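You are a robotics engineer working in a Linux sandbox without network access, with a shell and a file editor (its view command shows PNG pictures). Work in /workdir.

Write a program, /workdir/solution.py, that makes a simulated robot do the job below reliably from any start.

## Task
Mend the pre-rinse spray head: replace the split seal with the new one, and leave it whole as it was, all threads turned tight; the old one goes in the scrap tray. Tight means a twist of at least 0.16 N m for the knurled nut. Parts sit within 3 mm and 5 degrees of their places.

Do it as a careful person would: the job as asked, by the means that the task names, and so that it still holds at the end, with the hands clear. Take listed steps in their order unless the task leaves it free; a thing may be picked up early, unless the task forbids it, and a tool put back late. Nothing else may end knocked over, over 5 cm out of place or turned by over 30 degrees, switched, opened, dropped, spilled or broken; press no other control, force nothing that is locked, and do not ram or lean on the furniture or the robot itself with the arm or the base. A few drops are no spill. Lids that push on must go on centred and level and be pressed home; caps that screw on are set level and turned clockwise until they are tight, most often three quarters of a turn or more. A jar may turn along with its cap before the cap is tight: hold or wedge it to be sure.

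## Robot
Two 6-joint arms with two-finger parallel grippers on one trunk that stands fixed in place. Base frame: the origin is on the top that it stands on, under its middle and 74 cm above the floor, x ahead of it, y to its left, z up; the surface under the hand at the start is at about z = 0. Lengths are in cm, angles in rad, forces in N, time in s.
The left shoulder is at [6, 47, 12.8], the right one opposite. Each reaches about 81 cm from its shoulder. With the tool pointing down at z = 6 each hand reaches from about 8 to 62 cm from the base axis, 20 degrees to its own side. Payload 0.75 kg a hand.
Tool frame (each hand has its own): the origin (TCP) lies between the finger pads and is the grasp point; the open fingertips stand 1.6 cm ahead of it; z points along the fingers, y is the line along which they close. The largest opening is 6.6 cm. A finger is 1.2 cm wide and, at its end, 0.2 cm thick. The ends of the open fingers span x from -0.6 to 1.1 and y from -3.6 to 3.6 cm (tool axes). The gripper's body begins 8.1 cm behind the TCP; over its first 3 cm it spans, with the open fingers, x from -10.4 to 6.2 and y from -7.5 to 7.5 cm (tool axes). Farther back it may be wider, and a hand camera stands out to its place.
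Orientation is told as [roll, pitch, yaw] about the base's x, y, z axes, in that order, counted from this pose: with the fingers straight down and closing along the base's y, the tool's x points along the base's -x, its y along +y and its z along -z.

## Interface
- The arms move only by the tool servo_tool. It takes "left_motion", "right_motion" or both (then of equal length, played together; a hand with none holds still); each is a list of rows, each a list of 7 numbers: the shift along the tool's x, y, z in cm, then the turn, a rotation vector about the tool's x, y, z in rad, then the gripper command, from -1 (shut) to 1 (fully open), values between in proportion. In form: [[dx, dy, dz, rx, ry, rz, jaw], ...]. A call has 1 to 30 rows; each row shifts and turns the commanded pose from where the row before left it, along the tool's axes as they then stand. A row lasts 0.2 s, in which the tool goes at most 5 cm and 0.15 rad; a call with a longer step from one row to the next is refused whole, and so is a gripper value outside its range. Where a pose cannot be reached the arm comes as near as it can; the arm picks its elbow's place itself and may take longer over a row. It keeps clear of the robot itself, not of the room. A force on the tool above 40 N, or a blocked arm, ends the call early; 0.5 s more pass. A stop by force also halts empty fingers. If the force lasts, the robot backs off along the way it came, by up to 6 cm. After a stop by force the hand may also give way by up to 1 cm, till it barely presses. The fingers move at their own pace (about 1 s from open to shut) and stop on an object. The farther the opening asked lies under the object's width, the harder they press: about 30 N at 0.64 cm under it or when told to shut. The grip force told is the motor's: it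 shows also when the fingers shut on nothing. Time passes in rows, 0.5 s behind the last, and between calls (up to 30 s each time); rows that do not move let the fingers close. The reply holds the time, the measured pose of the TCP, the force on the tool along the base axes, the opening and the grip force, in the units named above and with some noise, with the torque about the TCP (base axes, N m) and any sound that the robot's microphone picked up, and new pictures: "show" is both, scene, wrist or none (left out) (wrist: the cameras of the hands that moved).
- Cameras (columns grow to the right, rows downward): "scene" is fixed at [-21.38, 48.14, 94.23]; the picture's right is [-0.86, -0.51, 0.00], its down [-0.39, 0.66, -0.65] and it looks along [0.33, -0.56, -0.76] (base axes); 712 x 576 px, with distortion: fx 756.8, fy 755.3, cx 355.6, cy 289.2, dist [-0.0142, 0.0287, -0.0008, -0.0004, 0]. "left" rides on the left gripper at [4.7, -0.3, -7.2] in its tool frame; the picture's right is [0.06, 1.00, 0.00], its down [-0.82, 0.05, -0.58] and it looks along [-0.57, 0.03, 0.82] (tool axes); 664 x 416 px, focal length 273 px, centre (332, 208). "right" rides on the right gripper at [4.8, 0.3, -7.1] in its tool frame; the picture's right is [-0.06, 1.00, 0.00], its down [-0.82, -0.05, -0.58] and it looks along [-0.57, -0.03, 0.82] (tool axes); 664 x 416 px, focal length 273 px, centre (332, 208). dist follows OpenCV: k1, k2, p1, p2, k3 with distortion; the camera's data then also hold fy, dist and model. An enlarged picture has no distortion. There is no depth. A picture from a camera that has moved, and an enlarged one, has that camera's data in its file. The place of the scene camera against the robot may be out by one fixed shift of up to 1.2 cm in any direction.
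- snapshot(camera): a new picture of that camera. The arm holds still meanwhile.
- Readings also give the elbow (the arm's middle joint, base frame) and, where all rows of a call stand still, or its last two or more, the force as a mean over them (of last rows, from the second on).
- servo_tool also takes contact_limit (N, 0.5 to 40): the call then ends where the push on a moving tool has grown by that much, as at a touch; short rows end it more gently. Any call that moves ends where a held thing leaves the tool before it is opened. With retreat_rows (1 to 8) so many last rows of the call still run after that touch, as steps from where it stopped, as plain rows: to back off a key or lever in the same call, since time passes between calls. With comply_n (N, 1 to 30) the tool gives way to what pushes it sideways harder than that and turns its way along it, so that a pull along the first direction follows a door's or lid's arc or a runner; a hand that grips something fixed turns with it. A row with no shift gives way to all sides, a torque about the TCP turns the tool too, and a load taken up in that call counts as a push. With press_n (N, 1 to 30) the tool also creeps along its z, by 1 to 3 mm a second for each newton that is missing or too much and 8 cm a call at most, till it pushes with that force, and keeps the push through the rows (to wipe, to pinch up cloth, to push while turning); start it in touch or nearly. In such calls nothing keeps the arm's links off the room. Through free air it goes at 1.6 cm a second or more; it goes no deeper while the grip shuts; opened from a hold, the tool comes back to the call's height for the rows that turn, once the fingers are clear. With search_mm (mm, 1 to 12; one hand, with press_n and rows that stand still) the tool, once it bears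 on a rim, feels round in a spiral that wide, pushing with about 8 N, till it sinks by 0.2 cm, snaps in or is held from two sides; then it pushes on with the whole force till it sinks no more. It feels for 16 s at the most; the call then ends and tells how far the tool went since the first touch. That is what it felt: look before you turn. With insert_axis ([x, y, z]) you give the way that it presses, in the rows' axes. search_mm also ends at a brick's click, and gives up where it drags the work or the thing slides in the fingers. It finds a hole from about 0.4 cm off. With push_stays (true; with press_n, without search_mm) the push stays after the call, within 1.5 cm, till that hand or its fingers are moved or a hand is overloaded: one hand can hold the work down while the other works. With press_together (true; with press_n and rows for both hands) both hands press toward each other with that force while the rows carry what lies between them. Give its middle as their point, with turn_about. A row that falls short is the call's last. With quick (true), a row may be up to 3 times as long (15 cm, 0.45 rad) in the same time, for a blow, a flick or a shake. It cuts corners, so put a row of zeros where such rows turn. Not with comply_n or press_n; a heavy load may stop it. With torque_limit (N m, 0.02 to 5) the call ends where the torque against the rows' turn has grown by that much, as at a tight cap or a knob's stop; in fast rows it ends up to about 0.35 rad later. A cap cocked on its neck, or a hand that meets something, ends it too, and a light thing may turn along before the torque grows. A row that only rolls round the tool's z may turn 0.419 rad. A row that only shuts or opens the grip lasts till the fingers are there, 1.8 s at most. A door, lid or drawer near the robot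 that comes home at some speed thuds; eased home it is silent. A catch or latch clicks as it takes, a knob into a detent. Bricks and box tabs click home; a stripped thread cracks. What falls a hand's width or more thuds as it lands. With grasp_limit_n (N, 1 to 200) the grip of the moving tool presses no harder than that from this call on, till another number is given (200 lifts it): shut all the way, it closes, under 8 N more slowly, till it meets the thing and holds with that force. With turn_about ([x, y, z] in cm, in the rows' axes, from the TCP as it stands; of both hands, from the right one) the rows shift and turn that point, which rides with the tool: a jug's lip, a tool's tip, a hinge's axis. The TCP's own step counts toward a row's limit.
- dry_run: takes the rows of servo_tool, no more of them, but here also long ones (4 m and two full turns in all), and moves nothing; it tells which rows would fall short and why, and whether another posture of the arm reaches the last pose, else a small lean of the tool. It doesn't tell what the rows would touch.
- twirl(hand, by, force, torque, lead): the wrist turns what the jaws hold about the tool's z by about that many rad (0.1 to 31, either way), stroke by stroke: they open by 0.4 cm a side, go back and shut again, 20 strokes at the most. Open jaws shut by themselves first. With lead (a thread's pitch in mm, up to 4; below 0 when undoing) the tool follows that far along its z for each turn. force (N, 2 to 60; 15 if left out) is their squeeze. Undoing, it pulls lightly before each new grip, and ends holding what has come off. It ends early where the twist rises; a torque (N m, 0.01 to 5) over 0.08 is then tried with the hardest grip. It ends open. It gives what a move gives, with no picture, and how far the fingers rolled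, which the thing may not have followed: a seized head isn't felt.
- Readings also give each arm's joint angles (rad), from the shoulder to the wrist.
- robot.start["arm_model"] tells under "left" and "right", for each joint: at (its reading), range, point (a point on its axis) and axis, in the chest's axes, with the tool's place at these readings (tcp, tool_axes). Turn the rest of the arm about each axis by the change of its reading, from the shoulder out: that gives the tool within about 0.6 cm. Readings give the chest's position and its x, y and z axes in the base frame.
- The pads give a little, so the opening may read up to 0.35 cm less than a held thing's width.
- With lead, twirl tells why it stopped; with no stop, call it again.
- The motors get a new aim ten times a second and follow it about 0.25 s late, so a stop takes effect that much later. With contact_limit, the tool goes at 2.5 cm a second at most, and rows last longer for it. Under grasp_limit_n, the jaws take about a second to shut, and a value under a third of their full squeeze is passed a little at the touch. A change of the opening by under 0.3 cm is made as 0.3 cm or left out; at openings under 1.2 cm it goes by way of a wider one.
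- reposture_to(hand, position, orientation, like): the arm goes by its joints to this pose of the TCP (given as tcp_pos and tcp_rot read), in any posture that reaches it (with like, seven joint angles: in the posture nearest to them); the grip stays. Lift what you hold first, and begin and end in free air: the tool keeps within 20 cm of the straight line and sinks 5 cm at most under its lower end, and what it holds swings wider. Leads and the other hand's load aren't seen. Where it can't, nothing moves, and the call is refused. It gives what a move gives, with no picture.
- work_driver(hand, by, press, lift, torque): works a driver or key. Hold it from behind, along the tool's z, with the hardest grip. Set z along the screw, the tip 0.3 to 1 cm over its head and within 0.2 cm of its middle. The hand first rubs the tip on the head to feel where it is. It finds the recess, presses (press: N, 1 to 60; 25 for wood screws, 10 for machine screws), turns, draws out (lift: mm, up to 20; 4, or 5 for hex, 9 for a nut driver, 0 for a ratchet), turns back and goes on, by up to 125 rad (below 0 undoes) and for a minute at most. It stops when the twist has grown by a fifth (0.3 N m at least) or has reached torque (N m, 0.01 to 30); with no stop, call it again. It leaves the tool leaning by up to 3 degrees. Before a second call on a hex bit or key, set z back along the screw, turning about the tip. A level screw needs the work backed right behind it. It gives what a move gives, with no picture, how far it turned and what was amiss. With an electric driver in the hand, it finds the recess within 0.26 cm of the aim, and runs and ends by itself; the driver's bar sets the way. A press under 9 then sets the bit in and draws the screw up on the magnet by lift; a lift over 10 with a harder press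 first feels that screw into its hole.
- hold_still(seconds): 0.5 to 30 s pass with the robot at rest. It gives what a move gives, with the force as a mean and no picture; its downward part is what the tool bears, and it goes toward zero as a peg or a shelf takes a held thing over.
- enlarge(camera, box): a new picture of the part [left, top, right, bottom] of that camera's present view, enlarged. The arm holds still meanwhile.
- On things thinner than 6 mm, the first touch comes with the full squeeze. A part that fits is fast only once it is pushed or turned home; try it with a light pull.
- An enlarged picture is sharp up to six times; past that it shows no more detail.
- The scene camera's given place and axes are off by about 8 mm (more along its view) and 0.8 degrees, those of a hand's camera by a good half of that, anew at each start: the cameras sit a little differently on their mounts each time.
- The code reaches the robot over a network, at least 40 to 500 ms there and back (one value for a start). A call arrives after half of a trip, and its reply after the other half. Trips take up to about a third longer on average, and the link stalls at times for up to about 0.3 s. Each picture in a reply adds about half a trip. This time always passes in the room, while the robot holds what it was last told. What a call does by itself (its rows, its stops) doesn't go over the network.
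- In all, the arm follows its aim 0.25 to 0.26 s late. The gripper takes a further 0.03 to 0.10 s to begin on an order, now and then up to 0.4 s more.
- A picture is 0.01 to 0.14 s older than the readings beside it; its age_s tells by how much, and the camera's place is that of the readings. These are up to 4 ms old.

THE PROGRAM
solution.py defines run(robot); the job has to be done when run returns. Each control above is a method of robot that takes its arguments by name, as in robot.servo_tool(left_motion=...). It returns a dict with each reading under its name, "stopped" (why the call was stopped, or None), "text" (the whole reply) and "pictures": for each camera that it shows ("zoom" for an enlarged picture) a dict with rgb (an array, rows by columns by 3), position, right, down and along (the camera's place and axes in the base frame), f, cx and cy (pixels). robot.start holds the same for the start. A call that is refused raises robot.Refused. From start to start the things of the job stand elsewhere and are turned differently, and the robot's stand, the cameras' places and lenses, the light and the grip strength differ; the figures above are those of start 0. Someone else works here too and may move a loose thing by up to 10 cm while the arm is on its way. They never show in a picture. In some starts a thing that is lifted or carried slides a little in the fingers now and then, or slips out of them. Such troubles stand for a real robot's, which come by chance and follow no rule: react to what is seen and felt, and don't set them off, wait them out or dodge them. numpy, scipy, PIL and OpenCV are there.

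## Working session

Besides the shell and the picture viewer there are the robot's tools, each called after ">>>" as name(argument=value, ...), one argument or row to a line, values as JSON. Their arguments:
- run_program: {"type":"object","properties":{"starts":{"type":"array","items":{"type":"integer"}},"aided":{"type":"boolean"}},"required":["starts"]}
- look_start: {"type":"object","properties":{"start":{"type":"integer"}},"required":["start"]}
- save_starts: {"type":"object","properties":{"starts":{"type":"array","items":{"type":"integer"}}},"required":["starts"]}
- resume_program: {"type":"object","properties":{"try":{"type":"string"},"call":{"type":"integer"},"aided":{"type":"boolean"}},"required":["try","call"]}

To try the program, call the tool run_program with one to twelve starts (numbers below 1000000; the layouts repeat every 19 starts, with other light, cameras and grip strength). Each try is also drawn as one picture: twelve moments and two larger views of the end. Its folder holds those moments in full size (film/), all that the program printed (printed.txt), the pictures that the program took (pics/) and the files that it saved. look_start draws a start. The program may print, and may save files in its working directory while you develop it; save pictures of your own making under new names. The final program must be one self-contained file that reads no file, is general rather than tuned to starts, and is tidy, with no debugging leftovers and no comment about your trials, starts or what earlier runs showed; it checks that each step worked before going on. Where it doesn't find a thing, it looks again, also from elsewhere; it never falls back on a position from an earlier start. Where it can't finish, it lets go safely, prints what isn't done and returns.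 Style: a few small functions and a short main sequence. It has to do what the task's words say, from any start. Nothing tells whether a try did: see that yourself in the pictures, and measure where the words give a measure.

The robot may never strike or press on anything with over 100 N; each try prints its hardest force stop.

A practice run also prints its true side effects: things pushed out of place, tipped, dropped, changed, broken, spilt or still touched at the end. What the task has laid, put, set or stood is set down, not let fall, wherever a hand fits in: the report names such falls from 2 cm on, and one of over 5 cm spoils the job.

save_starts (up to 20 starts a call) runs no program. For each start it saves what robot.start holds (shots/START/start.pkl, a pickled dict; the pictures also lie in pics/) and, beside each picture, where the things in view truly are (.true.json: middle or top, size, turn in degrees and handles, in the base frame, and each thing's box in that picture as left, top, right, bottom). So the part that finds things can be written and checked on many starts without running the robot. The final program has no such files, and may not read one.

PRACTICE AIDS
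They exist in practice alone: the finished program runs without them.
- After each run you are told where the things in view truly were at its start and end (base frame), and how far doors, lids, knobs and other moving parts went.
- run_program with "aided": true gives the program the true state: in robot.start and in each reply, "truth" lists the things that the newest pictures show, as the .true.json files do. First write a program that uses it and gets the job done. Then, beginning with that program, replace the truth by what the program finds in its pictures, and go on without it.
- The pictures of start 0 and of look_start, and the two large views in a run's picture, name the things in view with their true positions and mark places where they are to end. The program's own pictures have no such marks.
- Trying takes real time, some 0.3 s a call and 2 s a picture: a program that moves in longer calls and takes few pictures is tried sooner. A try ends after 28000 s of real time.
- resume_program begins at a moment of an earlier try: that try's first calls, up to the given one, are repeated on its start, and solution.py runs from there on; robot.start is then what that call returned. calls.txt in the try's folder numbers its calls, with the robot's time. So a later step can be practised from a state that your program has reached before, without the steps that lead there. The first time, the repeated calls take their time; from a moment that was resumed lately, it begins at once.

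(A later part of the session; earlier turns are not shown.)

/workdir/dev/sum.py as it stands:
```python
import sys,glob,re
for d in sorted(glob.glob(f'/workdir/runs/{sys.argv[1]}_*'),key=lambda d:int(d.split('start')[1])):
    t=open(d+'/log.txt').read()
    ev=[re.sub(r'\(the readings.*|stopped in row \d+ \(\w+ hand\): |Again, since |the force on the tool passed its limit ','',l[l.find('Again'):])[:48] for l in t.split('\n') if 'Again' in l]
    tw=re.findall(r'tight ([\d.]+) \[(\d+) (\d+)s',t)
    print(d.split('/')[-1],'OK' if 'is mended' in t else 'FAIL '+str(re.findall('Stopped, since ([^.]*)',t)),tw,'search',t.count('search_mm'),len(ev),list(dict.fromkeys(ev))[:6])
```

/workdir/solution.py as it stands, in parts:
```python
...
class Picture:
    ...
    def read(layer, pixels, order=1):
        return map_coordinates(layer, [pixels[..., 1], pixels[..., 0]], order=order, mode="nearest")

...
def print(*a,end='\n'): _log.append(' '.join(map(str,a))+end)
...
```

>>> run_program(
  starts=[172,173,174,175,176,177,178,179,180,181,182,183],
)

```text
start 172: the program ran to its end; ended at 1201 s after 826 calls; force stops 0; side effects: none; picture: runs/080_start172/film.png
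truly, at the start (base frame, cm): new seal middle [10.2, -14.7, 0.5], turned 115.0 degrees; spray face middle [12.5, 7.0, 8.4], turned -90.0 degrees; bumper ring middle [12.5, 7.0, 7.7], turned -90.0 degrees; knurled nut middle [12.5, 7.0, 9.9], turned -90.0 degrees; spray scrap top [3.6, 24.9, 0.4], turned -74.0 degrees; tap spares box middle [51.5, -39.0, 5.0], turned -95.0 degrees; leaflet middle [45.2, 11.0, 13.3], turned -106.0 degrees; scrap tray middle [3.6, 24.9, 1.3], turned -74.0 degrees
truly, at the end (base frame, cm): spray face middle [12.5, 7.0, 8.4], turned -106.0 degrees; bumper ring middle [12.5, 7.0, 7.7], turned -104.0 degrees; knurled nut middle [12.5, 7.0, 9.9], turned 107.0 degrees; split seal middle [3.5, 24.9, 0.9], turned -90.0 degrees; spray scrap top [3.6, 24.9, 0.4], turned -74.0 degrees; tap spares box middle [51.5, -39.0, 5.0], turned -95.0 degrees; scrap tray middle [3.6, 24.9, 1.3], turned -74.0 degrees; leaflet middle [45.2, 11.0, 13.3], turned -106.0 degrees
Again, since the new seal is no longer under the hand.
The spray head is mended.

start 173: the program ran to its end; ended at 856 s after 669 calls; force stops 0; side effects: none; picture: runs/080_start173/film.png
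truly, at the start (base frame, cm): new seal middle [14.7, -24.7, 0.5], turned 139.0 degrees; spray face middle [12.5, -8.0, 8.4], turned -90.0 degrees; bumper ring middle [12.5, -8.0, 7.7], turned -90.0 degrees; knurled nut middle [12.5, -8.0, 9.9], turned -90.0 degrees; spray scrap top [16.7, 8.6, 0.4], turned -112.0 degrees; tap spares box middle [51.5, -54.0, 5.0], turned -95.0 degrees
truly, at the end (base frame, cm): spray face middle [12.4, -8.0, 8.4], turned -91.0 degrees; bumper ring middle [12.5, -8.0, 7.7], turned -91.0 degrees; knurled nut middle [12.5, -8.0, 9.9], turned 94.0 degrees; split seal middle [16.6, 8.6, 0.9], turned -89.0 degrees; spray scrap top [16.7, 8.6, 0.4], turned -112.0 degrees; tap spares box middle [51.5, -54.0, 5.0], turned -95.0 degrees
The spray head is mended.

start 174: the program ran to its end; ended at 961 s after 738 calls; force stops 0; side effects: none; picture: runs/080_start174/film.png
truly, at the start (base frame, cm): new seal middle [25.4, -6.5, 0.5], turned 41.0 degrees; spray face middle [17.5, -3.0, 8.4], turned -90.0 degrees; bumper ring middle [17.5, -3.0, 7.7], turned -90.0 degrees; knurled nut middle [17.5, -3.0, 9.9], turned -90.0 degrees; spray scrap top [13.7, 11.6, 0.4], turned -74.0 degrees; leaflet middle [46.2, -8.4, 13.3], turned -75.0 degrees; scrap tray middle [13.7, 11.6, 1.3], turned -74.0 degrees
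truly, at the end (base frame, cm): spray face middle [17.6, -3.0, 8.4], turned -94.0 degrees; bumper ring middle [17.5, -3.0, 7.7], turned -91.0 degrees; knurled nut middle [17.5, -3.0, 9.9], turned 80.0 degrees; split seal middle [13.7, 11.6, 0.9], turned -76.0 degrees; spray scrap top [13.7, 11.6, 0.4], turned -74.0 degrees; tap spares box middle [56.5, -49.0, 5.0], turned -95.0 degrees
Again, since the fingers shut to 0.8 cm, not on the split seal.
The spray head is mended.

start 175: the program ran to its end; ended at 1102 s after 763 calls; force stops 0; side effects: none; picture: runs/080_start175/film.png
truly, at the start (base frame, cm): new seal middle [30.7, -15.0, 0.5], turned 177.0 degrees; spray face middle [22.5, 7.0, 8.4], turned -90.0 degrees; bumper ring middle [22.5, 7.0, 7.7], turned -90.0 degrees; knurled nut middle [22.5, 7.0, 9.9], turned -90.0 degrees; spray scrap top [27.4, 20.9, 0.4], turned -109.0 degrees; scrap tray middle [27.4, 20.9, 1.3], turned -109.0 degrees; leaflet middle [55.2, -4.4, 13.3], turned -99.0 degrees
truly, at the end (base frame, cm): spray face middle [22.6, 7.0, 8.4], turned -79.0 degrees; bumper ring middle [22.5, 7.0, 7.7], turned -105.0 degrees; knurled nut middle [22.5, 7.0, 9.9], turned 92.0 degrees; split seal middle [27.2, 21.0, 0.9], turned -90.0 degrees; spray scrap top [27.4, 20.9, 0.4], turned -109.0 degrees; scrap tray middle [27.4, 20.9, 1.3], turned -109.0 degrees; tap spares box middle [61.5, -39.0, 5.0], turned -95.0 degrees
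Again, since the bumper ring caught above its seat.
The spray head is mended.

start 176: the program ran to its end; ended at 1035 s after 759 calls; force stops 0; side effects: none; picture: runs/080_start176/film.png
truly, at the start (base frame, cm): new seal middle [11.9, -28.9, 0.5], turned 62.0 degrees; spray face middle [12.5, -8.0, 8.4], turned -90.0 degrees; bumper ring middle [12.5, -8.0, 7.7], turned -90.0 degrees; knurled nut middle [12.5, -8.0, 9.9], turned -90.0 degrees; spray scrap top [15.2, 8.3, 0.4], turned -104.0 degrees; leaflet middle [47.4, -4.0, 13.3], turned -106.0 degrees
truly, at the end (base frame, cm): spray face middle [12.6, -8.0, 8.4], turned -89.0 degrees; bumper ring middle [12.5, -8.0, 7.7], turned -90.0 degrees; knurled nut middle [12.5, -8.0, 9.9], turned 96.0 degrees; split seal middle [15.2, 8.1, 0.9], turned -105.0 degrees; spray scrap top [15.2, 8.3, 0.4], turned -104.0 degrees; tap spares box middle [51.5, -54.0, 5.0], turned -95.0 degrees
The spray head is mended.

start 177: the program ran to its end; ended at 912 s after 726 calls; force stops 0; side effects: none; picture: runs/080_start177/film.png
truly, at the start (base frame, cm): new seal middle [5.5, -11.7, 0.5], turned 90.0 degrees; spray face middle [12.5, 2.0, 8.4], turned -90.0 degrees; bumper ring middle [12.5, 2.0, 7.7], turned -90.0 degrees; knurled nut middle [12.5, 2.0, 9.9], turned -90.0 degrees; spray scrap top [6.4, 22.8, 0.4], turned -96.0 degrees; leaflet middle [44.4, -4.4, 13.3], turned -80.0 degrees; scrap tray middle [6.4, 22.8, 1.3], turned -96.0 degrees
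truly, at the end (base frame, cm): spray face middle [12.5, 2.0, 8.4], turned -98.0 degrees; bumper ring middle [12.5, 2.0, 7.7], turned -91.0 degrees; knurled nut middle [12.5, 2.0, 9.9], turned 109.0 degrees; split seal middle [6.0, 22.8, 0.9], turned -107.0 degrees; spray scrap top [6.4, 22.8, 0.4], turned -96.0 degrees; tap spares box middle [51.5, -44.0, 5.0], turned -95.0 degrees; scrap tray middle [6.4, 22.8, 1.3], turned -96.0 degrees
The spray head is mended.

start 178: the program ran to its end; ended at 1073 s after 842 calls; force stops 0; side effects: none; picture: runs/080_start178/film.png
truly, at the start (base frame, cm): new seal middle [10.6, -21.4, 0.5], turned -161.0 degrees; spray face middle [22.5, 2.0, 8.4], turned -90.0 degrees; bumper ring middle [22.5, 2.0, 7.7], turned -90.0 degrees; knurled nut middle [22.5, 2.0, 9.9], turned -90.0 degrees; spray scrap top [14.6, 22.5, 0.4], turned -87.0 degrees; leaflet middle [57.9, -2.9, 13.3], turned -96.0 degrees; scrap tray middle [14.6, 22.5, 1.3], turned -87.0 degrees
truly, at the end (base frame, cm): spray face middle [22.5, 2.1, 8.4], turned -97.0 degrees; bumper ring middle [22.5, 2.0, 7.7], turned -92.0 degrees; knurled nut middle [22.5, 2.0, 9.9], turned -48.0 degrees; split seal middle [14.5, 22.5, 0.9], turned -75.0 degrees; spray scrap top [14.6, 22.5, 0.4], turned -87.0 degrees; scrap tray middle [14.6, 22.5, 1.3], turned -87.0 degrees; tap spares box middle [61.5, -44.0, 5.0], turned -95.0 degrees
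Again, since the bumper ring is no longer under the hand.
Again, since the knurled nut slipped out of the fingers.
Again, since the knurled nut is no longer under the hand.
The spray head is mended.

start 179: the program ran to its end; ended at 1000 s after 780 calls; force stops 0; side effects: none; picture: runs/080_start179/film.png
truly, at the start (base frame, cm): new seal middle [29.5, -17.4, 0.5], turned 41.0 degrees; spray face middle [27.5, -8.0, 8.4], turned -90.0 degrees; bumper ring middle [27.5, -8.0, 7.7], turned -90.0 degrees; knurled nut middle [27.5, -8.0, 9.9], turned -90.0 degrees; spray scrap top [35.7, 22.9, 0.4], turned -97.0 degrees; scrap tray middle [35.7, 22.9, 1.3], turned -97.0 degrees; leaflet middle [66.7, 0.0, 13.3], turned -93.0 degrees
truly, at the end (base frame, cm): spray face middle [27.5, -8.0, 8.4], turned -79.0 degrees; bumper ring middle [27.5, -8.0, 7.7], turned -74.0 degrees; knurled nut middle [27.5, -8.0, 9.9], turned 85.0 degrees; split seal middle [35.6, 23.0, 0.9], turned -106.0 degrees; spray scrap top [35.7, 22.9, 0.4], turned -97.0 degrees; scrap tray middle [35.7, 22.9, 1.3], turned -97.0 degrees
The spray head is mended.

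start 180: the program ran to its end; ended at 798 s after 700 calls; force stops 0; side effects: none; picture: runs/080_start180/film.png
truly, at the start (base frame, cm): new seal middle [30.3, -14.0, 0.5], turned 179.0 degrees; spray face middle [27.5, -3.0, 8.4], turned -90.0 degrees; bumper ring middle [27.5, -3.0, 7.7], turned -90.0 degrees; knurled nut middle [27.5, -3.0, 9.9], turned -90.0 degrees; spray scrap top [18.2, 11.6, 0.4], turned -53.0 degrees; scrap tray middle [18.2, 11.6, 1.3], turned -53.0 degrees; leaflet middle [58.4, 5.7, 13.3], turned -102.0 degrees
truly, at the end (base frame, cm): spray face middle [27.5, -3.0, 8.4], turned -86.0 degrees; bumper ring middle [27.5, -3.0, 7.7], turned -91.0 degrees; knurled nut middle [27.5, -3.0, 9.9], turned 90.0 degrees; split seal middle [18.1, 11.6, 0.9], turned -76.0 degrees; spray scrap top [18.2, 11.6, 0.4], turned -53.0 degrees
The spray head is mended.

start 181: the program ran to its end; ended at 1215 s after 727 calls; force stops 0; side effects: none; picture: runs/080_start181/film.png
truly, at the start (base frame, cm): new seal middle [15.8, -15.7, 0.5], turned -110.0 degrees; spray face middle [22.5, -13.0, 8.4], turned -90.0 degrees; bumper ring middle [22.5, -13.0, 7.7], turned -90.0 degrees; knurled nut middle [22.5, -13.0, 9.9], turned -90.0 degrees; spray scrap top [16.1, 6.0, 0.4], turned -91.0 degrees; leaflet middle [48.2, -1.4, 13.3], turned -72.0 degrees
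truly, at the end (base frame, cm): spray face middle [22.5, -13.1, 8.4], turned -92.0 degrees; bumper ring middle [22.5, -13.0, 7.7], turned -90.0 degrees; knurled nut middle [22.5, -13.0, 9.9], turned 72.0 degrees; split seal middle [16.0, 5.9, 0.9], turned -89.0 degrees; spray scrap top [16.1, 6.0, 0.4], turned -91.0 degrees; tap spares box middle [61.5, -59.0, 5.0], turned -95.0 degrees
The spray head is mended.

start 182: the program ran to its end; ended at 891 s after 714 calls; force stops 0; side effects: none; picture: runs/080_start182/film.png
truly, at the start (base frame, cm): new seal middle [23.6, -19.6, 0.5], turned -61.0 degrees; spray face middle [12.5, -3.0, 8.4], turned -90.0 degrees; bumper ring middle [12.5, -3.0, 7.7], turned -90.0 degrees; knurled nut middle [12.5, -3.0, 9.9], turned -90.0 degrees; spray scrap top [7.9, 26.0, 0.4], turned -105.0 degrees; leaflet middle [51.1, -8.9, 13.3], turned -93.0 degrees; scrap tray middle [7.9, 26.0, 1.3], turned -105.0 degrees; tap spares box middle [51.5, -49.0, 5.0], turned -95.0 degrees
truly, at the end (base frame, cm): spray face middle [12.5, -3.1, 8.4], turned -90.0 degrees; bumper ring middle [12.5, -3.0, 7.7], turned -91.0 degrees; knurled nut middle [12.5, -3.0, 9.9], turned 61.0 degrees; split seal middle [7.9, 26.2, 0.9], turned -78.0 degrees; spray scrap top [7.9, 26.0, 0.4], turned -105.0 degrees; tap spares box middle [51.5, -49.0, 5.0], turned -95.0 degrees; scrap tray middle [7.9, 26.0, 1.3], turned -105.0 degrees
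Again, since the spray face is no longer under the hand.
The spray head is mended.

start 183: the program ran to its end; ended at 1255 s after 835 calls; force stops 0; side effects: none; picture: runs/080_start183/film.png
truly, at the start (base frame, cm): new seal middle [20.1, -10.7, 0.5], turned -40.0 degrees; spray face middle [27.5, -13.0, 8.4], turned -90.0 degrees; bumper ring middle [27.5, -13.0, 7.7], turned -90.0 degrees; knurled nut middle [27.5, -13.0, 9.9], turned -90.0 degrees; spray scrap top [24.1, 15.1, 0.4], turned -77.0 degrees; scrap tray middle [24.1, 15.1, 1.3], turned -77.0 degrees; leaflet middle [60.9, -7.3, 13.3], turned -96.0 degrees
truly, at the end (base frame, cm): spray face middle [27.6, -12.9, 8.4], turned -93.0 degrees; bumper ring middle [27.5, -13.0, 7.7], turned -86.0 degrees; knurled nut middle [27.5, -13.0, 9.9], turned 75.0 degrees; split seal middle [24.2, 15.0, 0.9], turned -106.0 degrees; spray scrap top [24.1, 15.1, 0.4], turned -77.0 degrees; scrap tray middle [24.1, 15.1, 1.3], turned -77.0 degrees
Again, since the spray face slipped out of the fingers.
The spray head is mended.
```

```bash
cd /workdir && python3 dev/sum.py 080 | cut -c1-200
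```

```text
080_start172 OK [('0.4', '811', '1176')] search 1 1 ['the new seal is no longer under the hand.']
080_start173 OK [('0.29', '647', '817')] search 2 0 []
080_start174 OK [('0.3', '715', '921')] search 1 1 ['the fingers shut to 0.8 cm, not on the split sea']
080_start175 OK [('0.32', '747', '1078')] search 4 1 ['the bumper ring caught above its seat.']
080_start176 OK [('0.33', '733', '990')] search 1 0 []
080_start177 OK [('0.31', '710', '888')] search 1 0 []
080_start178 OK [('0.28', '826', '1049')] search 2 3 ['the bumper ring is no longer under the hand.', 'the knurled nut slipped out of the fingers.', 'the knurled nut is no longer under the hand.']
080_start179 OK [('0.34', '757', '962')] search 1 0 []
080_start180 OK [('0.31', '676', '761')] search 0 0 []
080_start181 OK [('0.32', '703', '1167')] search 1 0 []
080_start182 OK [('0.29', '692', '854')] search 2 1 ['the spray face is no longer under the hand.']
080_start183 OK [('0.35', '810', '1211')] search 1 1 ['the spray face slipped out of the fingers.']
```

```bash
cd /workdir && grep -B9 -A16 "shut to 0.8" runs/080_start174/log.txt | cut -c1-150; echo; grep -B8 -A8 "caught above" runs/080_start175/log.txt | cut -c1-150; cat runs/0{79,80}*/log.txt | grep SOUND | sed 's/.*s\] //' | sort | uniq -c | sort -rn | head
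```

```text
   grasp [0.27 0.   0.  ]
   sight spray face True 0.75 [ 23.33 -24.89  -0.07] tilt 0.2 0.0 z 16.1 
  find left split seal [251 339s]
   reg 0.92 err [ 1.27  0.8  -0.25  2.02 -3.1   1.36] z 15.9
   reg 0.91 err [ 1.25  0.81 -0.28  2.01 -3.09  1.21] z 13.7
   fitted split seal True 0.91 [0. 0. 0. 0. 0. 0.]
  pick left split seal [257 348s]
   reg 0.91 err [ 1.29  0.81 -0.24  2.06 -3.04  0.95] z 10.3
   creep True [-0.1   0.12  2.1 ] F [-3.4, 14.2, -4.1]
Again, since the fingers shut to 0.8 cm, not on the split seal.
  find left split seal [269 361s]
   reg 0.95 err [ 1.27  0.79 -0.24  2.09 -3.07  1.41] z 15.8
   reg 0.94 err [ 1.25  0.81 -0.24  2.04 -3.03  1.21] z 14.0
   fitted split seal True 0.94 [0. 0. 0. 0. 0. 0.]
  pick left split seal [274 366s]
   reg 0.89 err [ 1.28  0.79 -0.26  2.25 -3.12  1.03] z 9.9
   creep False [-0.04  0.12 -0.04] F [-2.7, 10.1, 0.0]
   shut 3.47 32.9
   creep False [ 0.06 -0.01 -0.07] F [2.0, -6.4, -3.7]
  put_in_tray left split seal [293 384s]
   held split seal 0.87 [0.06 0.01 2.38] [2.07 0.15] w 1.67 bel [14.68 12.42  4.51] 
   sight scrap tray True 1.0 [14.42 12.28 -0.12] tilt 0.2 -74.0 z 6.4 
   held split seal 0.82 [0.03 0.01 2.45] [ 2.93 -0.39] w 1.67 bel [14.69 12.43  4.44] 
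   sight scrap tray True 1.0 [14.42 12.27 -0.12] tilt 0.2 -74.0 z 6.4 
   held split seal 0.78 [0.01 0.01 2.47] [ 3.54 -1.01] w 1.67 bel [14.7  12.45  4.42] 
   sight scrap tray True 1.0 [14.42 12.27 -0.12] tilt 0.2 -74.0 z 6.4 

   creep False [-0.02 -0.07 -0.06] F [-1.3, 9.1, 0.6]
   shut 2.79 31.6
  fit_on left bumper ring [497 674s]
   held bumper ring 0.84 [ 0.38 -0.01  3.31] [-0.55  0.33] w 2.74 bel [21.88  6.26 14.46] 
   held bumper ring 0.81 [ 0.39 -0.02  3.28] [-0.62  0.34] w 2.74 bel [21.72  6.38 12.61] 
   creep True [-0.06  0.21  1.19] F [-4.8, 10.5, -4.6]
   press 8 {'search_mm': 3} [22.34  6.93 12.23] [-4.8, 1.3, 6.1] None
   press 8 {'search_mm': 5} [21.57  6.37 10.45] [-0.4, 1.7, -0.4] None
Again, since the bumper ring caught above its seat.
  fit_on left bumper ring [514 730s]
   held bumper ring 0.81 [ 0.59 -0.02  3.16] [-4.4   0.35] w 5.47 bel [21.44  6.43 14.93] 
   held bumper ring 0.78 [ 0.58 -0.02  3.16] [-4.18  0.14] w 5.47 bel [21.67  6.44 12.36] 
   creep False [ 0.02  0.04 -0.17] F [-3.7, 8.3, -1.8]
   held bumper ring 0.84 [ 0.58 -0.02  3.16] [-4.31  0.12] w 5.47 bel [21.7   6.52 11.16] 
   creep True [0.1  0.1  2.34] F [-5.3, 11.5, -2.9]
   press 8 {'search_mm': 3} [22.16  6.34  9.66] [-1.4, 4.2, 0.3] None
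   press 8 {'search_mm': 5} [22.01  6.45  9.37] [9.3, -12.3, 12.4] None
     24 ['snap']
     24 ['pop']
      1 ['thud']
```

```bash
cd /workdir && dev/mk final && awk 'length>120{print FILENAME": "FNR}' solution.py; python3 -m pyflakes solution.py 2>&1 | head; grep -nE "open\(|pickle|truth|import|debug|_S\[|aided" solution.py; python3 - <<'E'
import ast,re
src=open('/workdir/solution.py').read();t=ast.parse(src)
names=set()
for n in ast.walk(t):
    if isinstance(n,(ast.FunctionDef,ast.ClassDef)): names.add(n.name)
    if isinstance(n,ast.Name) and isinstance(n.ctx,ast.Store): names.add(n.id)
    if isinstance(n,ast.Attribute) and isinstance(n.ctx,ast.Store): names.add(n.attr)
print('once only:',[n for n in names if len(re.findall(r'\b'+n+r'\b',src))<2])
print(sorted(((n.end_lineno-n.lineno+1,n.name) for n in ast.walk(t) if isinstance(n,ast.FunctionDef)),reverse=True)[:6])
E
grep -n "#" solution.py | cut -c1-140 | sed -n '1,200p' | grep -iE "trial|start [0-9]|run |earlier|practice|seen in|showed"; cp solution.py final_candidate.py
```

```text
1207 solution.py
python3.13: No module named pyflakes
8:import re
9:from contextlib import suppress
10:from itertools import product
12:import cv2
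13:import numpy as np
14:from numpy.linalg import inv, norm
15:from scipy.ndimage import map_coordinates
16:from scipy.spatial.transform import Rotation
once only: ['run']
[(27, 'fit_on'), (23, 'fit'), (20, 'bring'), (19, 'search'), (18, 'spot'), (18, 'guesses')]
```

>>> run_program(
  starts=[184,185,186,187,188,189,190,191,192,193,194,195],
)

```text
start 184: the program ran to its end; ended at 1047 s after 707 calls; force stops 0; side effects: none; picture: runs/081_start184/film.png
truly, at the start (base frame, cm): new seal middle [13.5, -11.2, 0.5], turned -158.0 degrees; spray face middle [32.5, -8.0, 8.4], turned -90.0 degrees; bumper ring middle [32.5, -8.0, 7.7], turned -90.0 degrees; knurled nut middle [32.5, -8.0, 9.9], turned -90.0 degrees; spray scrap top [22.9, 5.4, 0.4], turned -120.0 degrees; scrap tray middle [22.9, 5.4, 1.3], turned -120.0 degrees; leaflet middle [59.5, -14.4, 13.3], turned -107.0 degrees
truly, at the end (base frame, cm): spray face middle [32.5, -8.1, 8.4], turned -95.0 degrees; bumper ring middle [32.5, -8.0, 7.7], turned -89.0 degrees; knurled nut middle [32.5, -8.0, 9.9], turned 57.0 degrees; split seal middle [22.8, 5.1, 0.9], turned -75.0 degrees; spray scrap top [22.9, 5.4, 0.4], turned -120.0 degrees
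The spray head is mended.

start 185: the program ran to its end; ended at 1552 s after 1056 calls; force stops 0; side effects: none; picture: runs/081_start185/film.png
truly, at the start (base frame, cm): new seal middle [12.6, -9.2, 0.5], turned 152.0 degrees; spray face middle [22.5, 2.0, 8.4], turned -90.0 degrees; bumper ring middle [22.5, 2.0, 7.7], turned -90.0 degrees; knurled nut middle [22.5, 2.0, 9.9], turned -90.0 degrees; spray scrap top [19.7, 31.0, 0.4], turned -116.0 degrees; scrap tray middle [19.7, 31.0, 1.3], turned -116.0 degrees; leaflet middle [56.7, 3.6, 13.3], turned -87.0 degrees
truly, at the end (base frame, cm): spray face middle [22.5, 2.0, 8.4], turned -103.0 degrees; bumper ring middle [22.5, 2.0, 7.7], turned -92.0 degrees; knurled nut middle [22.5, 2.0, 9.9], turned 21.0 degrees; split seal middle [19.6, 31.0, 0.9], turned -91.0 degrees; spray scrap top [19.7, 31.0, 0.4], turned -116.0 degrees; scrap tray middle [19.7, 31.0, 1.3], turned -116.0 degrees; tap spares box middle [61.5, -44.0, 5.0], turned -95.0 degrees
Again, since the spray face slipped out of the fingers.
Again, since the knurled nut slipped out of the fingers.
Again, since the knurled nut is no longer under the hand.
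Again, since the knurled nut is no longer under the hand.
Again, since the knurled nut is no longer under the hand.
Again, since the knurled nut is no longer under the hand.
The spray head is mended.

start 186: the program ran to its end; ended at 963 s after 797 calls; force stops 0; side effects: none; picture: runs/081_start186/film.png
truly, at the start (base frame, cm): new seal middle [12.0, -19.2, 0.5], turned -101.0 degrees; spray face middle [17.5, -8.0, 8.4], turned -90.0 degrees; bumper ring middle [17.5, -8.0, 7.7], turned -90.0 degrees; knurled nut middle [17.5, -8.0, 9.9], turned -90.0 degrees; spray scrap top [24.5, 8.8, 0.4], turned -62.0 degrees; scrap tray middle [24.5, 8.8, 1.3], turned -62.0 degrees; leaflet middle [52.5, -15.8, 13.3], turned -105.0 degrees; tap spares box middle [56.5, -54.0, 5.0], turned -95.0 degrees
truly, at the end (base frame, cm): spray face middle [17.5, -8.0, 8.4], turned -91.0 degrees; bumper ring middle [17.5, -8.0, 7.7], turned -91.0 degrees; knurled nut middle [17.5, -8.0, 9.9], turned 84.0 degrees; split seal middle [24.6, 8.7, 0.9], turned -75.0 degrees; spray scrap top [24.5, 8.8, 0.4], turned -62.0 degrees; tap spares box middle [56.5, -54.0, 5.0], turned -95.0 degrees; leaflet middle [52.5, -15.8, 13.3], turned -105.0 degrees
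The spray head is mended.

start 187: the program ran to its end; ended at 951 s after 753 calls; force stops 0; side effects: none; picture: runs/081_start187/film.png
truly, at the start (base frame, cm): new seal middle [33.6, 8.1, 0.5], turned 70.0 degrees; spray face middle [22.5, 2.0, 8.4], turned -90.0 degrees; bumper ring middle [22.5, 2.0, 7.7], turned -90.0 degrees; knurled nut middle [22.5, 2.0, 9.9], turned -90.0 degrees; spray scrap top [10.4, 15.5, 0.4], turned -88.0 degrees; scrap tray middle [10.4, 15.5, 1.3], turned -88.0 degrees; leaflet middle [59.7, 12.5, 13.3], turned -97.0 degrees
truly, at the end (base frame, cm): spray face middle [22.5, 2.1, 8.4], turned -98.0 degrees; bumper ring middle [22.5, 2.0, 7.7], turned -92.0 degrees; knurled nut middle [22.5, 2.0, 9.9], turned -39.0 degrees; split seal middle [10.4, 15.6, 0.9], turned -102.0 degrees; spray scrap top [10.4, 15.5, 0.4], turned -88.0 degrees; tap spares box middle [61.5, -44.0, 5.0], turned -95.0 degrees
The spray head is mended.

start 188: the program ran to its end; ended at 1096 s after 780 calls; force stops 0; side effects: none; picture: runs/081_start188/film.png
truly, at the start (base frame, cm): new seal middle [7.6, -13.5, 0.5], turned 163.0 degrees; spray face middle [12.5, 7.0, 8.4], turned -90.0 degrees; bumper ring middle [12.5, 7.0, 7.7], turned -90.0 degrees; knurled nut middle [12.5, 7.0, 9.9], turned -90.0 degrees; spray scrap top [11.9, 25.7, 0.4], turned -106.0 degrees; scrap tray middle [11.9, 25.7, 1.3], turned -106.0 degrees; tap spares box middle [51.5, -39.0, 5.0], turned -95.0 degrees; leaflet middle [44.4, 13.4, 13.3], turned -104.0 degrees
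truly, at the end (base frame, cm): spray face middle [12.5, 7.0, 8.4], turned -84.0 degrees; bumper ring middle [12.5, 7.0, 7.7], turned -88.0 degrees; knurled nut middle [12.5, 7.0, 9.9], turned 104.0 degrees; split seal middle [11.9, 25.8, 0.9], turned -75.0 degrees; spray scrap top [11.9, 25.7, 0.4], turned -106.0 degrees; tap spares box middle [51.5, -39.0, 5.0], turned -95.0 degrees; scrap tray middle [11.9, 25.7, 1.3], turned -106.0 degrees; leaflet middle [44.4, 13.4, 13.3], turned -104.0 degrees
The spray head is mended.

start 189: the program ran to its end; ended at 1120 s after 718 calls; force stops 0; side effects: none; picture: runs/081_start189/film.png
truly, at the start (base frame, cm): new seal middle [16.0, -20.8, 0.5], turned 78.0 degrees; spray face middle [22.5, -13.0, 8.4], turned -90.0 degrees; bumper ring middle [22.5, -13.0, 7.7], turned -90.0 degrees; knurled nut middle [22.5, -13.0, 9.9], turned -90.0 degrees; spray scrap top [20.6, 10.9, 0.4], turned -56.0 degrees; tap spares box middle [61.5, -59.0, 5.0], turned -95.0 degrees; leaflet middle [62.2, -6.6, 13.3], turned -89.0 degrees
truly, at the end (base frame, cm): spray face middle [22.6, -13.0, 8.4], turned -98.0 degrees; bumper ring middle [22.5, -13.0, 7.7], turned -91.0 degrees; knurled nut middle [22.5, -13.0, 9.9], turned 58.0 degrees; split seal middle [20.5, 10.9, 0.9], turned -75.0 degrees; spray scrap top [20.6, 10.9, 0.4], turned -56.0 degrees; tap spares box middle [61.5, -59.0, 5.0], turned -95.0 degrees
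Again, since the split seal is no longer under the hand.
The spray head is mended.

start 190: the program ran to its end; ended at 1598 s after 1045 calls; force stops 0; side effects: none; picture: runs/081_start190/film.png
truly, at the start (base frame, cm): new seal middle [6.5, -14.9, 0.5], turned -117.0 degrees; spray face middle [17.5, -8.0, 8.4], turned -90.0 degrees; bumper ring middle [17.5, -8.0, 7.7], turned -90.0 degrees; knurled nut middle [17.5, -8.0, 9.9], turned -90.0 degrees; spray scrap top [15.1, 6.8, 0.4], turned -110.0 degrees; leaflet middle [53.6, -8.1, 13.3], turned -86.0 degrees; tap spares box middle [56.5, -54.0, 5.0], turned -95.0 degrees
truly, at the end (base frame, cm): new seal middle [6.5, -14.9, 0.5], turned -117.0 degrees; spray face middle [21.1, -30.5, 0.5], turned -83.0 degrees; bumper ring middle [15.1, -23.1, 1.7], turned -89.0 degrees; knurled nut middle [21.1, -21.5, 1.1], turned 119.0 degrees; split seal middle [10.7, 1.0, 1.7], turned 159.0 degrees; spray scrap top [15.1, 6.8, 0.4], turned -110.0 degrees; tap spares box middle [56.5, -54.0, 5.0], turned -95.0 degrees
Again, since the spray face slipped out of the fingers.
Again, since the split seal slipped out of the fingers.
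Again, since the split seal wasn't where it was last seen.
Again, since the split seal wasn't where it was last seen.
Again, since the split seal may be at a place that was ruled out.
Again, since the split seal may be at a place that was ruled out.
Again, since the split seal may be at a place that was ruled out.
Again, since the split seal may be at a place that was ruled out.
Again, since the split seal wasn't where it was last seen.
Again, since the split seal wasn't where it was last seen.
Again, since the split seal may be at a place that was ruled out.
Again, since the split seal wasn't where it was last seen.
Again, since the split seal may be at a place that was ruled out.
Stopped, since the same step went amiss again and again. Not done: scrap the split seal, fit the new seal, fit the spray face, fit the bumper ring, fit and tighten the nut, check the work.

start 191: the program ran to its end; ended at 1299 s after 928 calls; force stops 0; side effects: none; picture: runs/081_start191/film.png
truly, at the start (base frame, cm): new seal middle [10.2, -14.7, 0.5], turned 115.0 degrees; spray face middle [12.5, 7.0, 8.4], turned -90.0 degrees; bumper ring middle [12.5, 7.0, 7.7], turned -90.0 degrees; knurled nut middle [12.5, 7.0, 9.9], turned -90.0 degrees; spray scrap top [3.6, 24.9, 0.4], turned -74.0 degrees; tap spares box middle [51.5, -39.0, 5.0], turned -95.0 degrees; leaflet middle [45.2, 11.0, 13.3], turned -106.0 degrees; scrap tray middle [3.6, 24.9, 1.3], turned -74.0 degrees
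truly, at the end (base frame, cm): spray face middle [12.5, 7.0, 8.4], turned -93.0 degrees; bumper ring middle [12.5, 7.0, 7.7], turned -89.0 degrees; knurled nut middle [12.5, 7.0, 9.9], turned 103.0 degrees; tap spares box middle [51.5, -39.0, 5.0], turned -95.0 degrees; scrap tray middle [3.6, 24.9, 1.3], turned -74.0 degrees; leaflet middle [45.2, 11.0, 13.3], turned -106.0 degrees
Again, since the spray face slipped out of the fingers.
The spray head is mended.

start 192: the program ran to its end; ended at 1126 s after 727 calls; force stops 0; side effects: none; picture: runs/081_start192/film.png
truly, at the start (base frame, cm): new seal middle [14.7, -24.7, 0.5], turned 139.0 degrees; spray face middle [12.5, -8.0, 8.4], turned -90.0 degrees; bumper ring middle [12.5, -8.0, 7.7], turned -90.0 degrees; knurled nut middle [12.5, -8.0, 9.9], turned -90.0 degrees; spray scrap top [16.7, 8.6, 0.4], turned -112.0 degrees; tap spares box middle [51.5, -54.0, 5.0], turned -95.0 degrees
truly, at the end (base frame, cm): spray face middle [12.4, -8.0, 8.4], turned -18.0 degrees; bumper ring middle [12.5, -8.0, 7.7], turned -91.0 degrees; knurled nut middle [12.5, -8.0, 9.9], turned 81.0 degrees; split seal middle [16.7, 8.6, 0.9], turned -77.0 degrees; spray scrap top [16.7, 8.6, 0.4], turned -112.0 degrees; tap spares box middle [51.5, -54.0, 5.0], turned -95.0 degrees
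Again, since the spray face wasn't where it was last seen.
The spray head is mended.

start 193: the program ran to its end; ended at 1107 s after 754 calls; force stops 0; side effects: none; picture: runs/081_start193/film.png
truly, at the start (base frame, cm): new seal middle [25.4, -6.5, 0.5], turned 41.0 degrees; spray face middle [17.5, -3.0, 8.4], turned -90.0 degrees; bumper ring middle [17.5, -3.0, 7.7], turned -90.0 degrees; knurled nut middle [17.5, -3.0, 9.9], turned -90.0 degrees; spray scrap top [13.7, 11.7, 0.4], turned -74.0 degrees; leaflet middle [46.2, -8.4, 13.3], turned -75.0 degrees; scrap tray middle [13.7, 11.7, 1.3], turned -74.0 degrees
truly, at the end (base frame, cm): spray face middle [17.5, -3.0, 8.4], turned -172.0 degrees; bumper ring middle [17.5, -3.0, 7.7], turned -105.0 degrees; knurled nut middle [17.5, -3.0, 9.9], turned 93.0 degrees; split seal middle [13.7, 11.7, 0.9], turned -74.0 degrees; spray scrap top [13.7, 11.7, 0.4], turned -74.0 degrees; tap spares box middle [56.5, -49.0, 5.0], turned -95.0 degrees; leaflet middle [46.2, -8.4, 13.3], turned -75.0 degrees
Again, since the spray face wasn't where it was last seen.
Again, since the spray face wasn't where it was last seen.
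The spray head is mended.

start 194: the program ran to its end; ended at 997 s after 745 calls; force stops 0; side effects: none; picture: runs/081_start194/film.png
truly, at the start (base frame, cm): new seal middle [30.7, -15.0, 0.5], turned 177.0 degrees; spray face middle [22.5, 7.0, 8.4], turned -90.0 degrees; bumper ring middle [22.5, 7.0, 7.7], turned -90.0 degrees; knurled nut middle [22.5, 7.0, 9.9], turned -90.0 degrees; spray scrap top [27.4, 20.9, 0.4], turned -109.0 degrees; scrap tray middle [27.4, 20.9, 1.3], turned -109.0 degrees; leaflet middle [55.2, -4.3, 13.3], turned -99.0 degrees
truly, at the end (base frame, cm): spray face middle [22.5, 7.1, 8.4], turned -98.0 degrees; bumper ring middle [22.5, 7.0, 7.7], turned -91.0 degrees; knurled nut middle [22.5, 7.0, 9.9], turned 88.0 degrees; split seal middle [27.1, 21.0, 0.9], turned -90.0 degrees; spray scrap top [27.4, 20.9, 0.4], turned -109.0 degrees; scrap tray middle [27.4, 20.9, 1.3], turned -109.0 degrees; tap spares box middle [61.5, -39.0, 5.0], turned -95.0 degrees
The spray head is mended.

start 195: the program ran to its end; ended at 1752 s after 1086 calls; force stops 0; side effects: none; picture: runs/081_start195/film.png
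truly, at the start (base frame, cm): new seal middle [11.9, -28.9, 0.5], turned 62.0 degrees; spray face middle [12.5, -8.0, 8.4], turned -90.0 degrees; bumper ring middle [12.5, -8.0, 7.7], turned -90.0 degrees; knurled nut middle [12.5, -8.0, 9.9], turned -90.0 degrees; spray scrap top [15.2, 8.3, 0.4], turned -105.0 degrees; tap spares box middle [51.5, -54.0, 5.0], turned -95.0 degrees
truly, at the end (base frame, cm): new seal middle [11.9, -28.9, 0.5], turned 62.0 degrees; spray face middle [23.3, 0.6, 0.5], turned -92.0 degrees; bumper ring middle [19.8, -29.2, 1.7], turned -90.0 degrees; knurled nut middle [20.0, -20.1, 1.1], turned 147.0 degrees; split seal middle [23.3, 0.8, 1.5], turned -100.0 degrees; spray scrap top [15.2, 8.3, 0.4], turned -105.0 degrees; tap spares box middle [51.5, -54.0, 5.0], turned -95.0 degrees
Again, since the place for the split seal isn't free.
Again, since the place for the split seal isn't free.
Again, since the place for the split seal isn't free.
Again, since the place for the split seal isn't free.
Again, since the split seal may be at a place that was ruled out.
Again, since the split seal may be at a place that was ruled out.
Again, since the split seal may be at a place that was ruled out.
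Again, since the split seal may be at a place that was ruled out.
Again, since the split seal may be at a place that was ruled out.
Again, since the split seal may be at a place that was ruled out.
Again, since the split seal is no longer under the hand.
Again, since the split seal wasn't where it was last seen.
Stopped, since the same step went amiss again and again. Not done: scrap the split seal, fit the new seal, fit the spray face, fit the bumper ring, fit and tighten the nut, check the work.
```

```bash
cd /workdir && python3 - <<'E'
import cv2,glob,numpy as np
print(cv2.imread('runs/081_start191/film.png').shape)
ims=[]
for s in (190,191,195):
    im=cv2.imread(f'runs/081_start{s}/film.png');h=im.shape[0]
    ims.append(im[int(h*0.58):])
im=np.vstack(ims);cv2.imwrite('dev/t.png',cv2.resize(im,None,fx=.75,fy=.75,interpolation=cv2.INTER_AREA));print(im.shape)
E
dev/mk
```

```text
(1000, 1280, 3)
(1260, 1280, 3)
1323 solution.py
```

View /workdir/dev/t.png

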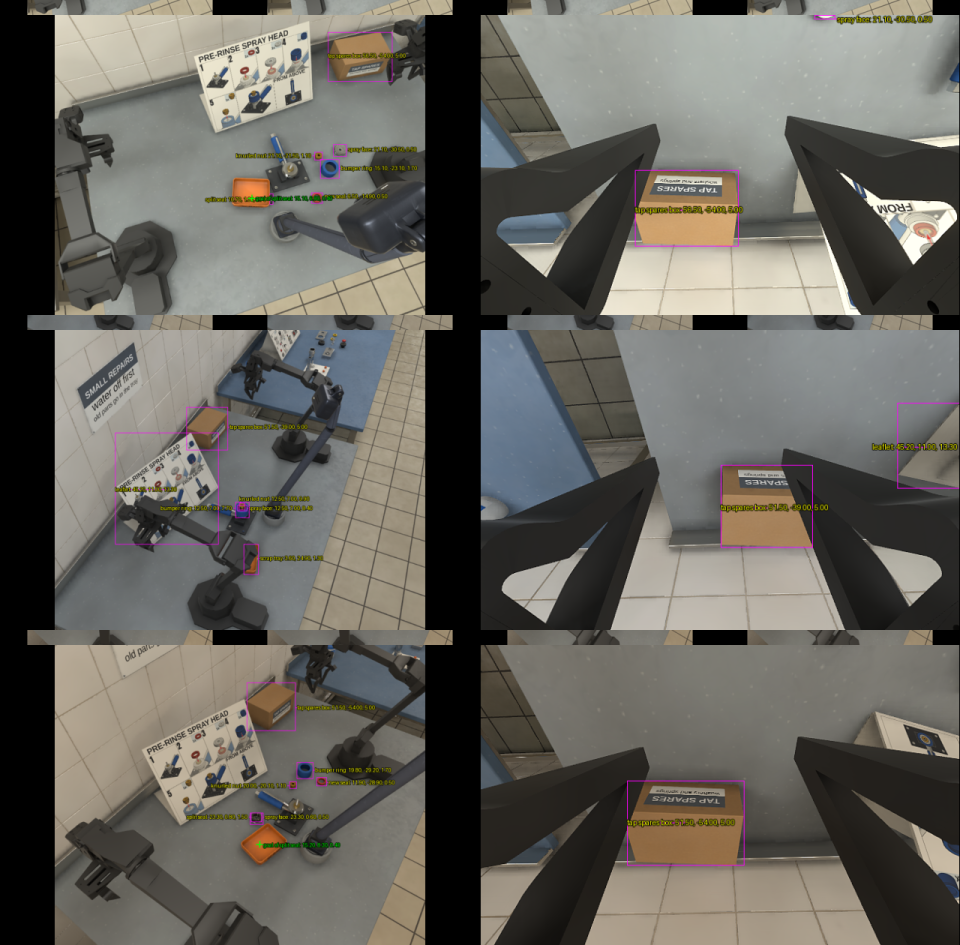

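>>> run_program(
  starts=[195,190,189],
  aided=true,
)

```text
start 195: the program ran to its end; ended at 1180 s after 874 calls; force stops 0; side effects: none; picture: runs/082_start195/film.png
truly, at the start (base frame, cm): new seal middle [11.9, -28.9, 0.5], turned 62.0 degrees; spray face middle [12.5, -8.0, 8.4], turned -90.0 degrees; bumper ring middle [12.5, -8.0, 7.7], turned -90.0 degrees; knurled nut middle [12.5, -8.0, 9.9], turned -90.0 degrees; spray scrap top [15.2, 8.3, 0.4], turned -105.0 degrees; tap spares box middle [51.5, -54.0, 5.0], turned -95.0 degrees
truly, at the end (base frame, cm): spray face middle [12.5, -8.0, 8.4], turned -91.0 degrees; bumper ring middle [12.5, -8.0, 7.7], turned -88.0 degrees; knurled nut middle [12.5, -8.0, 9.9], turned 102.0 degrees; split seal middle [15.1, 8.3, 0.9], turned -170.0 degrees; spray scrap top [15.2, 8.3, 0.4], turned -105.0 degrees; tap spares box middle [51.5, -54.0, 5.0], turned -95.0 degrees
Again, since the place for the split seal isn't free.
The spray head is mended.

start 190: the program ran to its end; ended at 953 s after 650 calls; force stops 0; side effects: none; picture: runs/082_start190/film.png
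truly, at the start (base frame, cm): new seal middle [6.5, -14.9, 0.5], turned -117.0 degrees; spray face middle [17.5, -8.0, 8.4], turned -90.0 degrees; bumper ring middle [17.5, -8.0, 7.7], turned -90.0 degrees; knurled nut middle [17.5, -8.0, 9.9], turned -90.0 degrees; spray scrap top [15.1, 6.8, 0.4], turned -110.0 degrees; leaflet middle [53.6, -8.1, 13.3], turned -86.0 degrees; tap spares box middle [56.5, -54.0, 5.0], turned -95.0 degrees
truly, at the end (base frame, cm): new seal middle [17.5, -8.0, 7.5], turned -105.0 degrees; spray face middle [24.1, -29.4, 0.5], turned 82.0 degrees; bumper ring middle [13.5, -21.9, 1.7], turned -95.0 degrees; knurled nut middle [20.8, -21.6, 1.1], turned 143.0 degrees; split seal middle [14.9, 6.8, 0.9], turned -103.0 degrees; spray scrap top [15.1, 6.8, 0.4], turned -110.0 degrees; tap spares box middle [56.5, -54.0, 5.0], turned -95.0 degrees
Again, since the spray face slipped out of the fingers.
Again, since the spray face is no longer under the hand.
Again, since the spray face wasn't where it was last seen.
Stopped, since the same step went amiss again and again. Not done: fit the spray

start 189: the program ran to its end; ended at 1216 s after 758 calls; force stops 0; side effects: none; picture: runs/082_start189/film.png
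truly, at the start (base frame, cm): new seal middle [16.0, -20.8, 0.5], turned 78.0 degrees; spray face middle [22.5, -13.0, 8.4], turned -90.0 degrees; bumper ring middle [22.5, -13.0, 7.7], turned -90.0 degrees; knurled nut middle [22.5, -13.0, 9.9], turned -90.0 degrees; spray scrap top [20.6, 10.9, 0.4], turned -56.0 degrees; tap spares box middle [61.5, -59.0, 5.0], turned -95.0 degrees; leaflet middle [62.2, -6.6, 13.3], turned -89.0 degrees
truly, at the end (base frame, cm): spray face middle [22.5, -13.0, 8.4], turned -95.0 degrees; bumper ring middle [22.5, -13.0, 7.7], turned -92.0 degrees; knurled nut middle [22.5, -13.0, 9.9], turned 77.0 degrees; split seal middle [20.5, 10.9, 0.9], turned -151.0 degrees; spray scrap top [20.6, 10.9, 0.4], turned -56.0 degrees; tap spares box middle [61.5, -59.0, 5.0], turned -95.0 degrees
Again, since the split seal slipped out of the fingers.
The spray head is mended.
```

```bash
cd /workdir && echo 195; grep -vE "^   (reg|creep|held)|^     " runs/082_start195/log.txt | sed -n '/survey/p;/pick .* spray face/,/find .* new seal/p' | cut -c1-140 | head -44; echo 190; grep -vE "^   (reg|creep|held)|^     " runs/082_start190/log.txt | sed -n '/spray face/,$p' | cut -c1-140 | grep -E "spray face|place" | head -24; echo 189;  sed -n '/pick .* split seal/,/find .* new seal/p' runs/082_start189/log.txt | cut -c1-140 | head -24
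```

```text
195
survey [19 30s] [11.9 -8.5] 0.1 tray [14.46  7.71] seal [ 11.02 -29.75]
  pick right spray face [219 312s]
   shut 4.59 33.3
  lay_down right spray face [239 331s]
   place [22.4  0.5  0. ] 0
  find left spray face [261 362s]
   sight spray face True 0.81 [22.66  0.24 -0.15] tilt 0.1 35.0 z 16.0  true [23.2, 0.8, 0.5] tilt 0
  find right split seal [269 378s]
   fitted split seal True 0.93 [0. 0. 0. 0. 0. 0.]
  pick right split seal [275 387s]
   shut 3.48 32.9
  lay_down right split seal [293 405s]
   place [22.4  0.5  0. ] 0
Again, since the place for the split seal isn't free.
  lay_down right split seal [299 412s]
   place [14.9  3.5  0. ] 0
Again, since the place for the split seal isn't free.
  lay_down right split seal [303 417s]
   place [22.4  0.5  0. ] 0
Again, since the place for the split seal isn't free.
  lay_down right split seal [306 420s]
   place [14.9  3.5  0. ] 0
Again, since the place for the split seal isn't free.
  lay_down right split seal [311 426s]
   place [22.4  0.5  0. ] 0
Again, since the place for the split seal isn't free.
  lay_down right split seal [314 430s]
   place [7.4 0.5 0. ] 0
Again, since the place for the split seal isn't free.
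  lay_down right split seal [316 433s]
   place [19.4 -2.5  0. ] 0
  find left split seal [333 457s]
   grasp [1.34 0.   0.  ]
   sight split seal True 0.94 [19.45 -2.7  -0.3 ] tilt 0.1 0.0 z 16.0  true [20.1, -2.3, 0.5] tilt 0
  pick left split seal [337 465s]
   grasp [1.31 0.   0.  ]
   sight split seal True 0.86 [19.45 -2.77 -0.17] tilt 0.0 0.0 z 5.6  true [20.1, -2.3, 0.5] tilt 0
   sight split seal True 0.81 [19.44 -2.79 -0.15] tilt 0.1 0.0 z 2.9  true [20.1, -2.3, 0.5] tilt 0
   shut 1.71 32.7
  put_in_tray left split seal [352 484s]
   sight scrap tray True 1.0 [14.74  7.85 -0.07] tilt 0.5 76.0 z 6.9  true [15.2, 8.3, 1.3] tilt 0
   sight scrap tray True 1.0 [14.7   7.84 -0.09] tilt 0.4 76.0 z 6.6  true [15.2, 8.3, 1.3] tilt 0
   sight scrap tray True 1.0 [14.7   7.84 -0.09] tilt 0.4 76.0 z 6.6  true [15.2, 8.3, 1.3] tilt 0
  find left split seal [370 508s]
190
  find right spray face [216 291s]
   fitted spray face True 1.0 [-0.01  0.06  0.02 -0.07 -0.18 30.06]
  pick right spray face [222 299s]
  lay_down right spray face [235 312s]
   place [ 26.3 -19.5   0. ] 0
  find right spray face [253 332s]
   sight spray face True 0.71 [ 26.09 -19.71  -0.07] tilt 0.2 -0.0 z 16.3  true [25.3, -18.4, 0.5] tilt 0
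  find right spray face [370 473s]
   sight spray face True 0.88 [ 26.04 -19.76   0.08] tilt 0.2 -0.0 z 16.0  true [25.3, -18.4, 0.5] tilt 0
  pick right spray face [375 480s]
   sight spray face True 1.0 [ 26.11 -19.69   0.05] tilt 0.1 24.0 z 6.3  true [25.3, -18.4, 0.5] tilt 0
   sight spray face True 1.0 [ 26.1  -19.69   0.01] tilt 0.2 24.0 z 3.1  true [25.3, -18.4, 0.5] tilt 0
Again, since the spray face slipped out of the fingers.
  find right spray face [396 505s]
   sight spray face True 0.85 [ 24.8  -30.68  -0.1 ] tilt 0.2 45.0 z 15.8  true [24.1, -29.4, 0.5] tilt 180
  pick right spray face [398 509s]
   sight spray face False 0.21 [ 24.8  -30.68  -0.1 ] tilt 0.2 45.0 z 5.9  true [24.1, -29.4, 0.5] tilt 180
Again, since the spray face is no longer under the hand.
  find right spray face [402 515s]
   sight spray face True 0.83 [ 24.38 -30.72   0.09] tilt 0.2 -0.0 z 16.3  true [24.1, -29.4, 0.5] tilt 180
  pick right spray face [405 521s]
   sight spray face False 0.17 [ 24.38 -30.72   0.09] tilt 0.2 -0.0 z 6.4  true [24.1, -29.4, 0.5] tilt 180
Again, since the spray face is no longer under the hand.
  find right spray face [409 530s]
189
  pick right split seal [262 427s]
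   reg 0.92 err [ 1.17 -0.28  0.14 -0.63 -0.85  1.93] z 10.0
   creep False [-0.07  0.07 -0.13] F [-5.7, -9.4, -1.3]
   shut 3.48 32.5
   STOP
     [272 439s] right 1 rows [-0.    0.01 -0.6  -0.01 -0.01 -0.  ] jaw -1.00 -> [22.74, -12.86, 10.14] F [4.9, 8.0, -2.6] w 3.48 
     [273 441s] right 1 rows [ 0.01 -0.   -0.6  -0.01 -0.01 -0.  ] jaw -1.00 -> [22.72, -12.75, 10.85] F [4.8, 12.1, 0.8] w 3.48 
     [274 442s] right 1 rows [-0.01 -0.1  -0.61 -0.01 -0.01  0.  ] jaw -1.00 -> [22.69, -12.8, 11.41] F [3.7, 9.5, -3.6] w 3.48 
     [275 444s] right 1 rows [-0.05 -0.04 -0.6  -0.01 -0.01  0.  ] jaw -1.00 -> [22.84, -13.01, 12.06] F [3.7, 5.2, -2.8] w 2.52 
     [276 446s] right 1 rows [ 0.14  0.41 -0.75 -0.02 -0.01 -0.01] jaw -1.00 -> [22.66, -12.89, 12.64] F [-1.4, -0.7, -0.9] w 0.0 stopped in
Again, since the split seal slipped out of the fingers.
  find right split seal [277 448s]
   reg 0.98 err [ 1.21 -0.36  0.18 -0.74 -0.98  1.59] z 16.4
   reg 0.94 err [ 1.21 -0.36  0.16 -0.63 -0.95  1.71] z 14.1
   fitted split seal True 0.94 [0. 0. 0. 0. 0. 0.]
  pick right split seal [285 458s]
   reg 0.9 err [ 1.17 -0.28  0.17 -0.71 -0.84  1.92] z 9.9
   creep False [ 0.03  0.07 -0.09] F [-1.7, -2.8, 1.2]
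   shut 3.38 33.3
   creep False [ 0.06 -0.04  0.14] F [5.7, 10.6, 1.0]
  lay_down right split seal [302 480s]
   place [11.5  3.3  0. ] 0
   held split seal 0.98 [ 0.41 -0.01  1.83] [12.33  0.15] w 1.69 bel [10.98  3.51 14.69]  true [9.8, 3.6, 15.0] tilt 16
   creep False [-0.01 -0.04 -0.15] F [-2.0, -16.2, 2.4]
```

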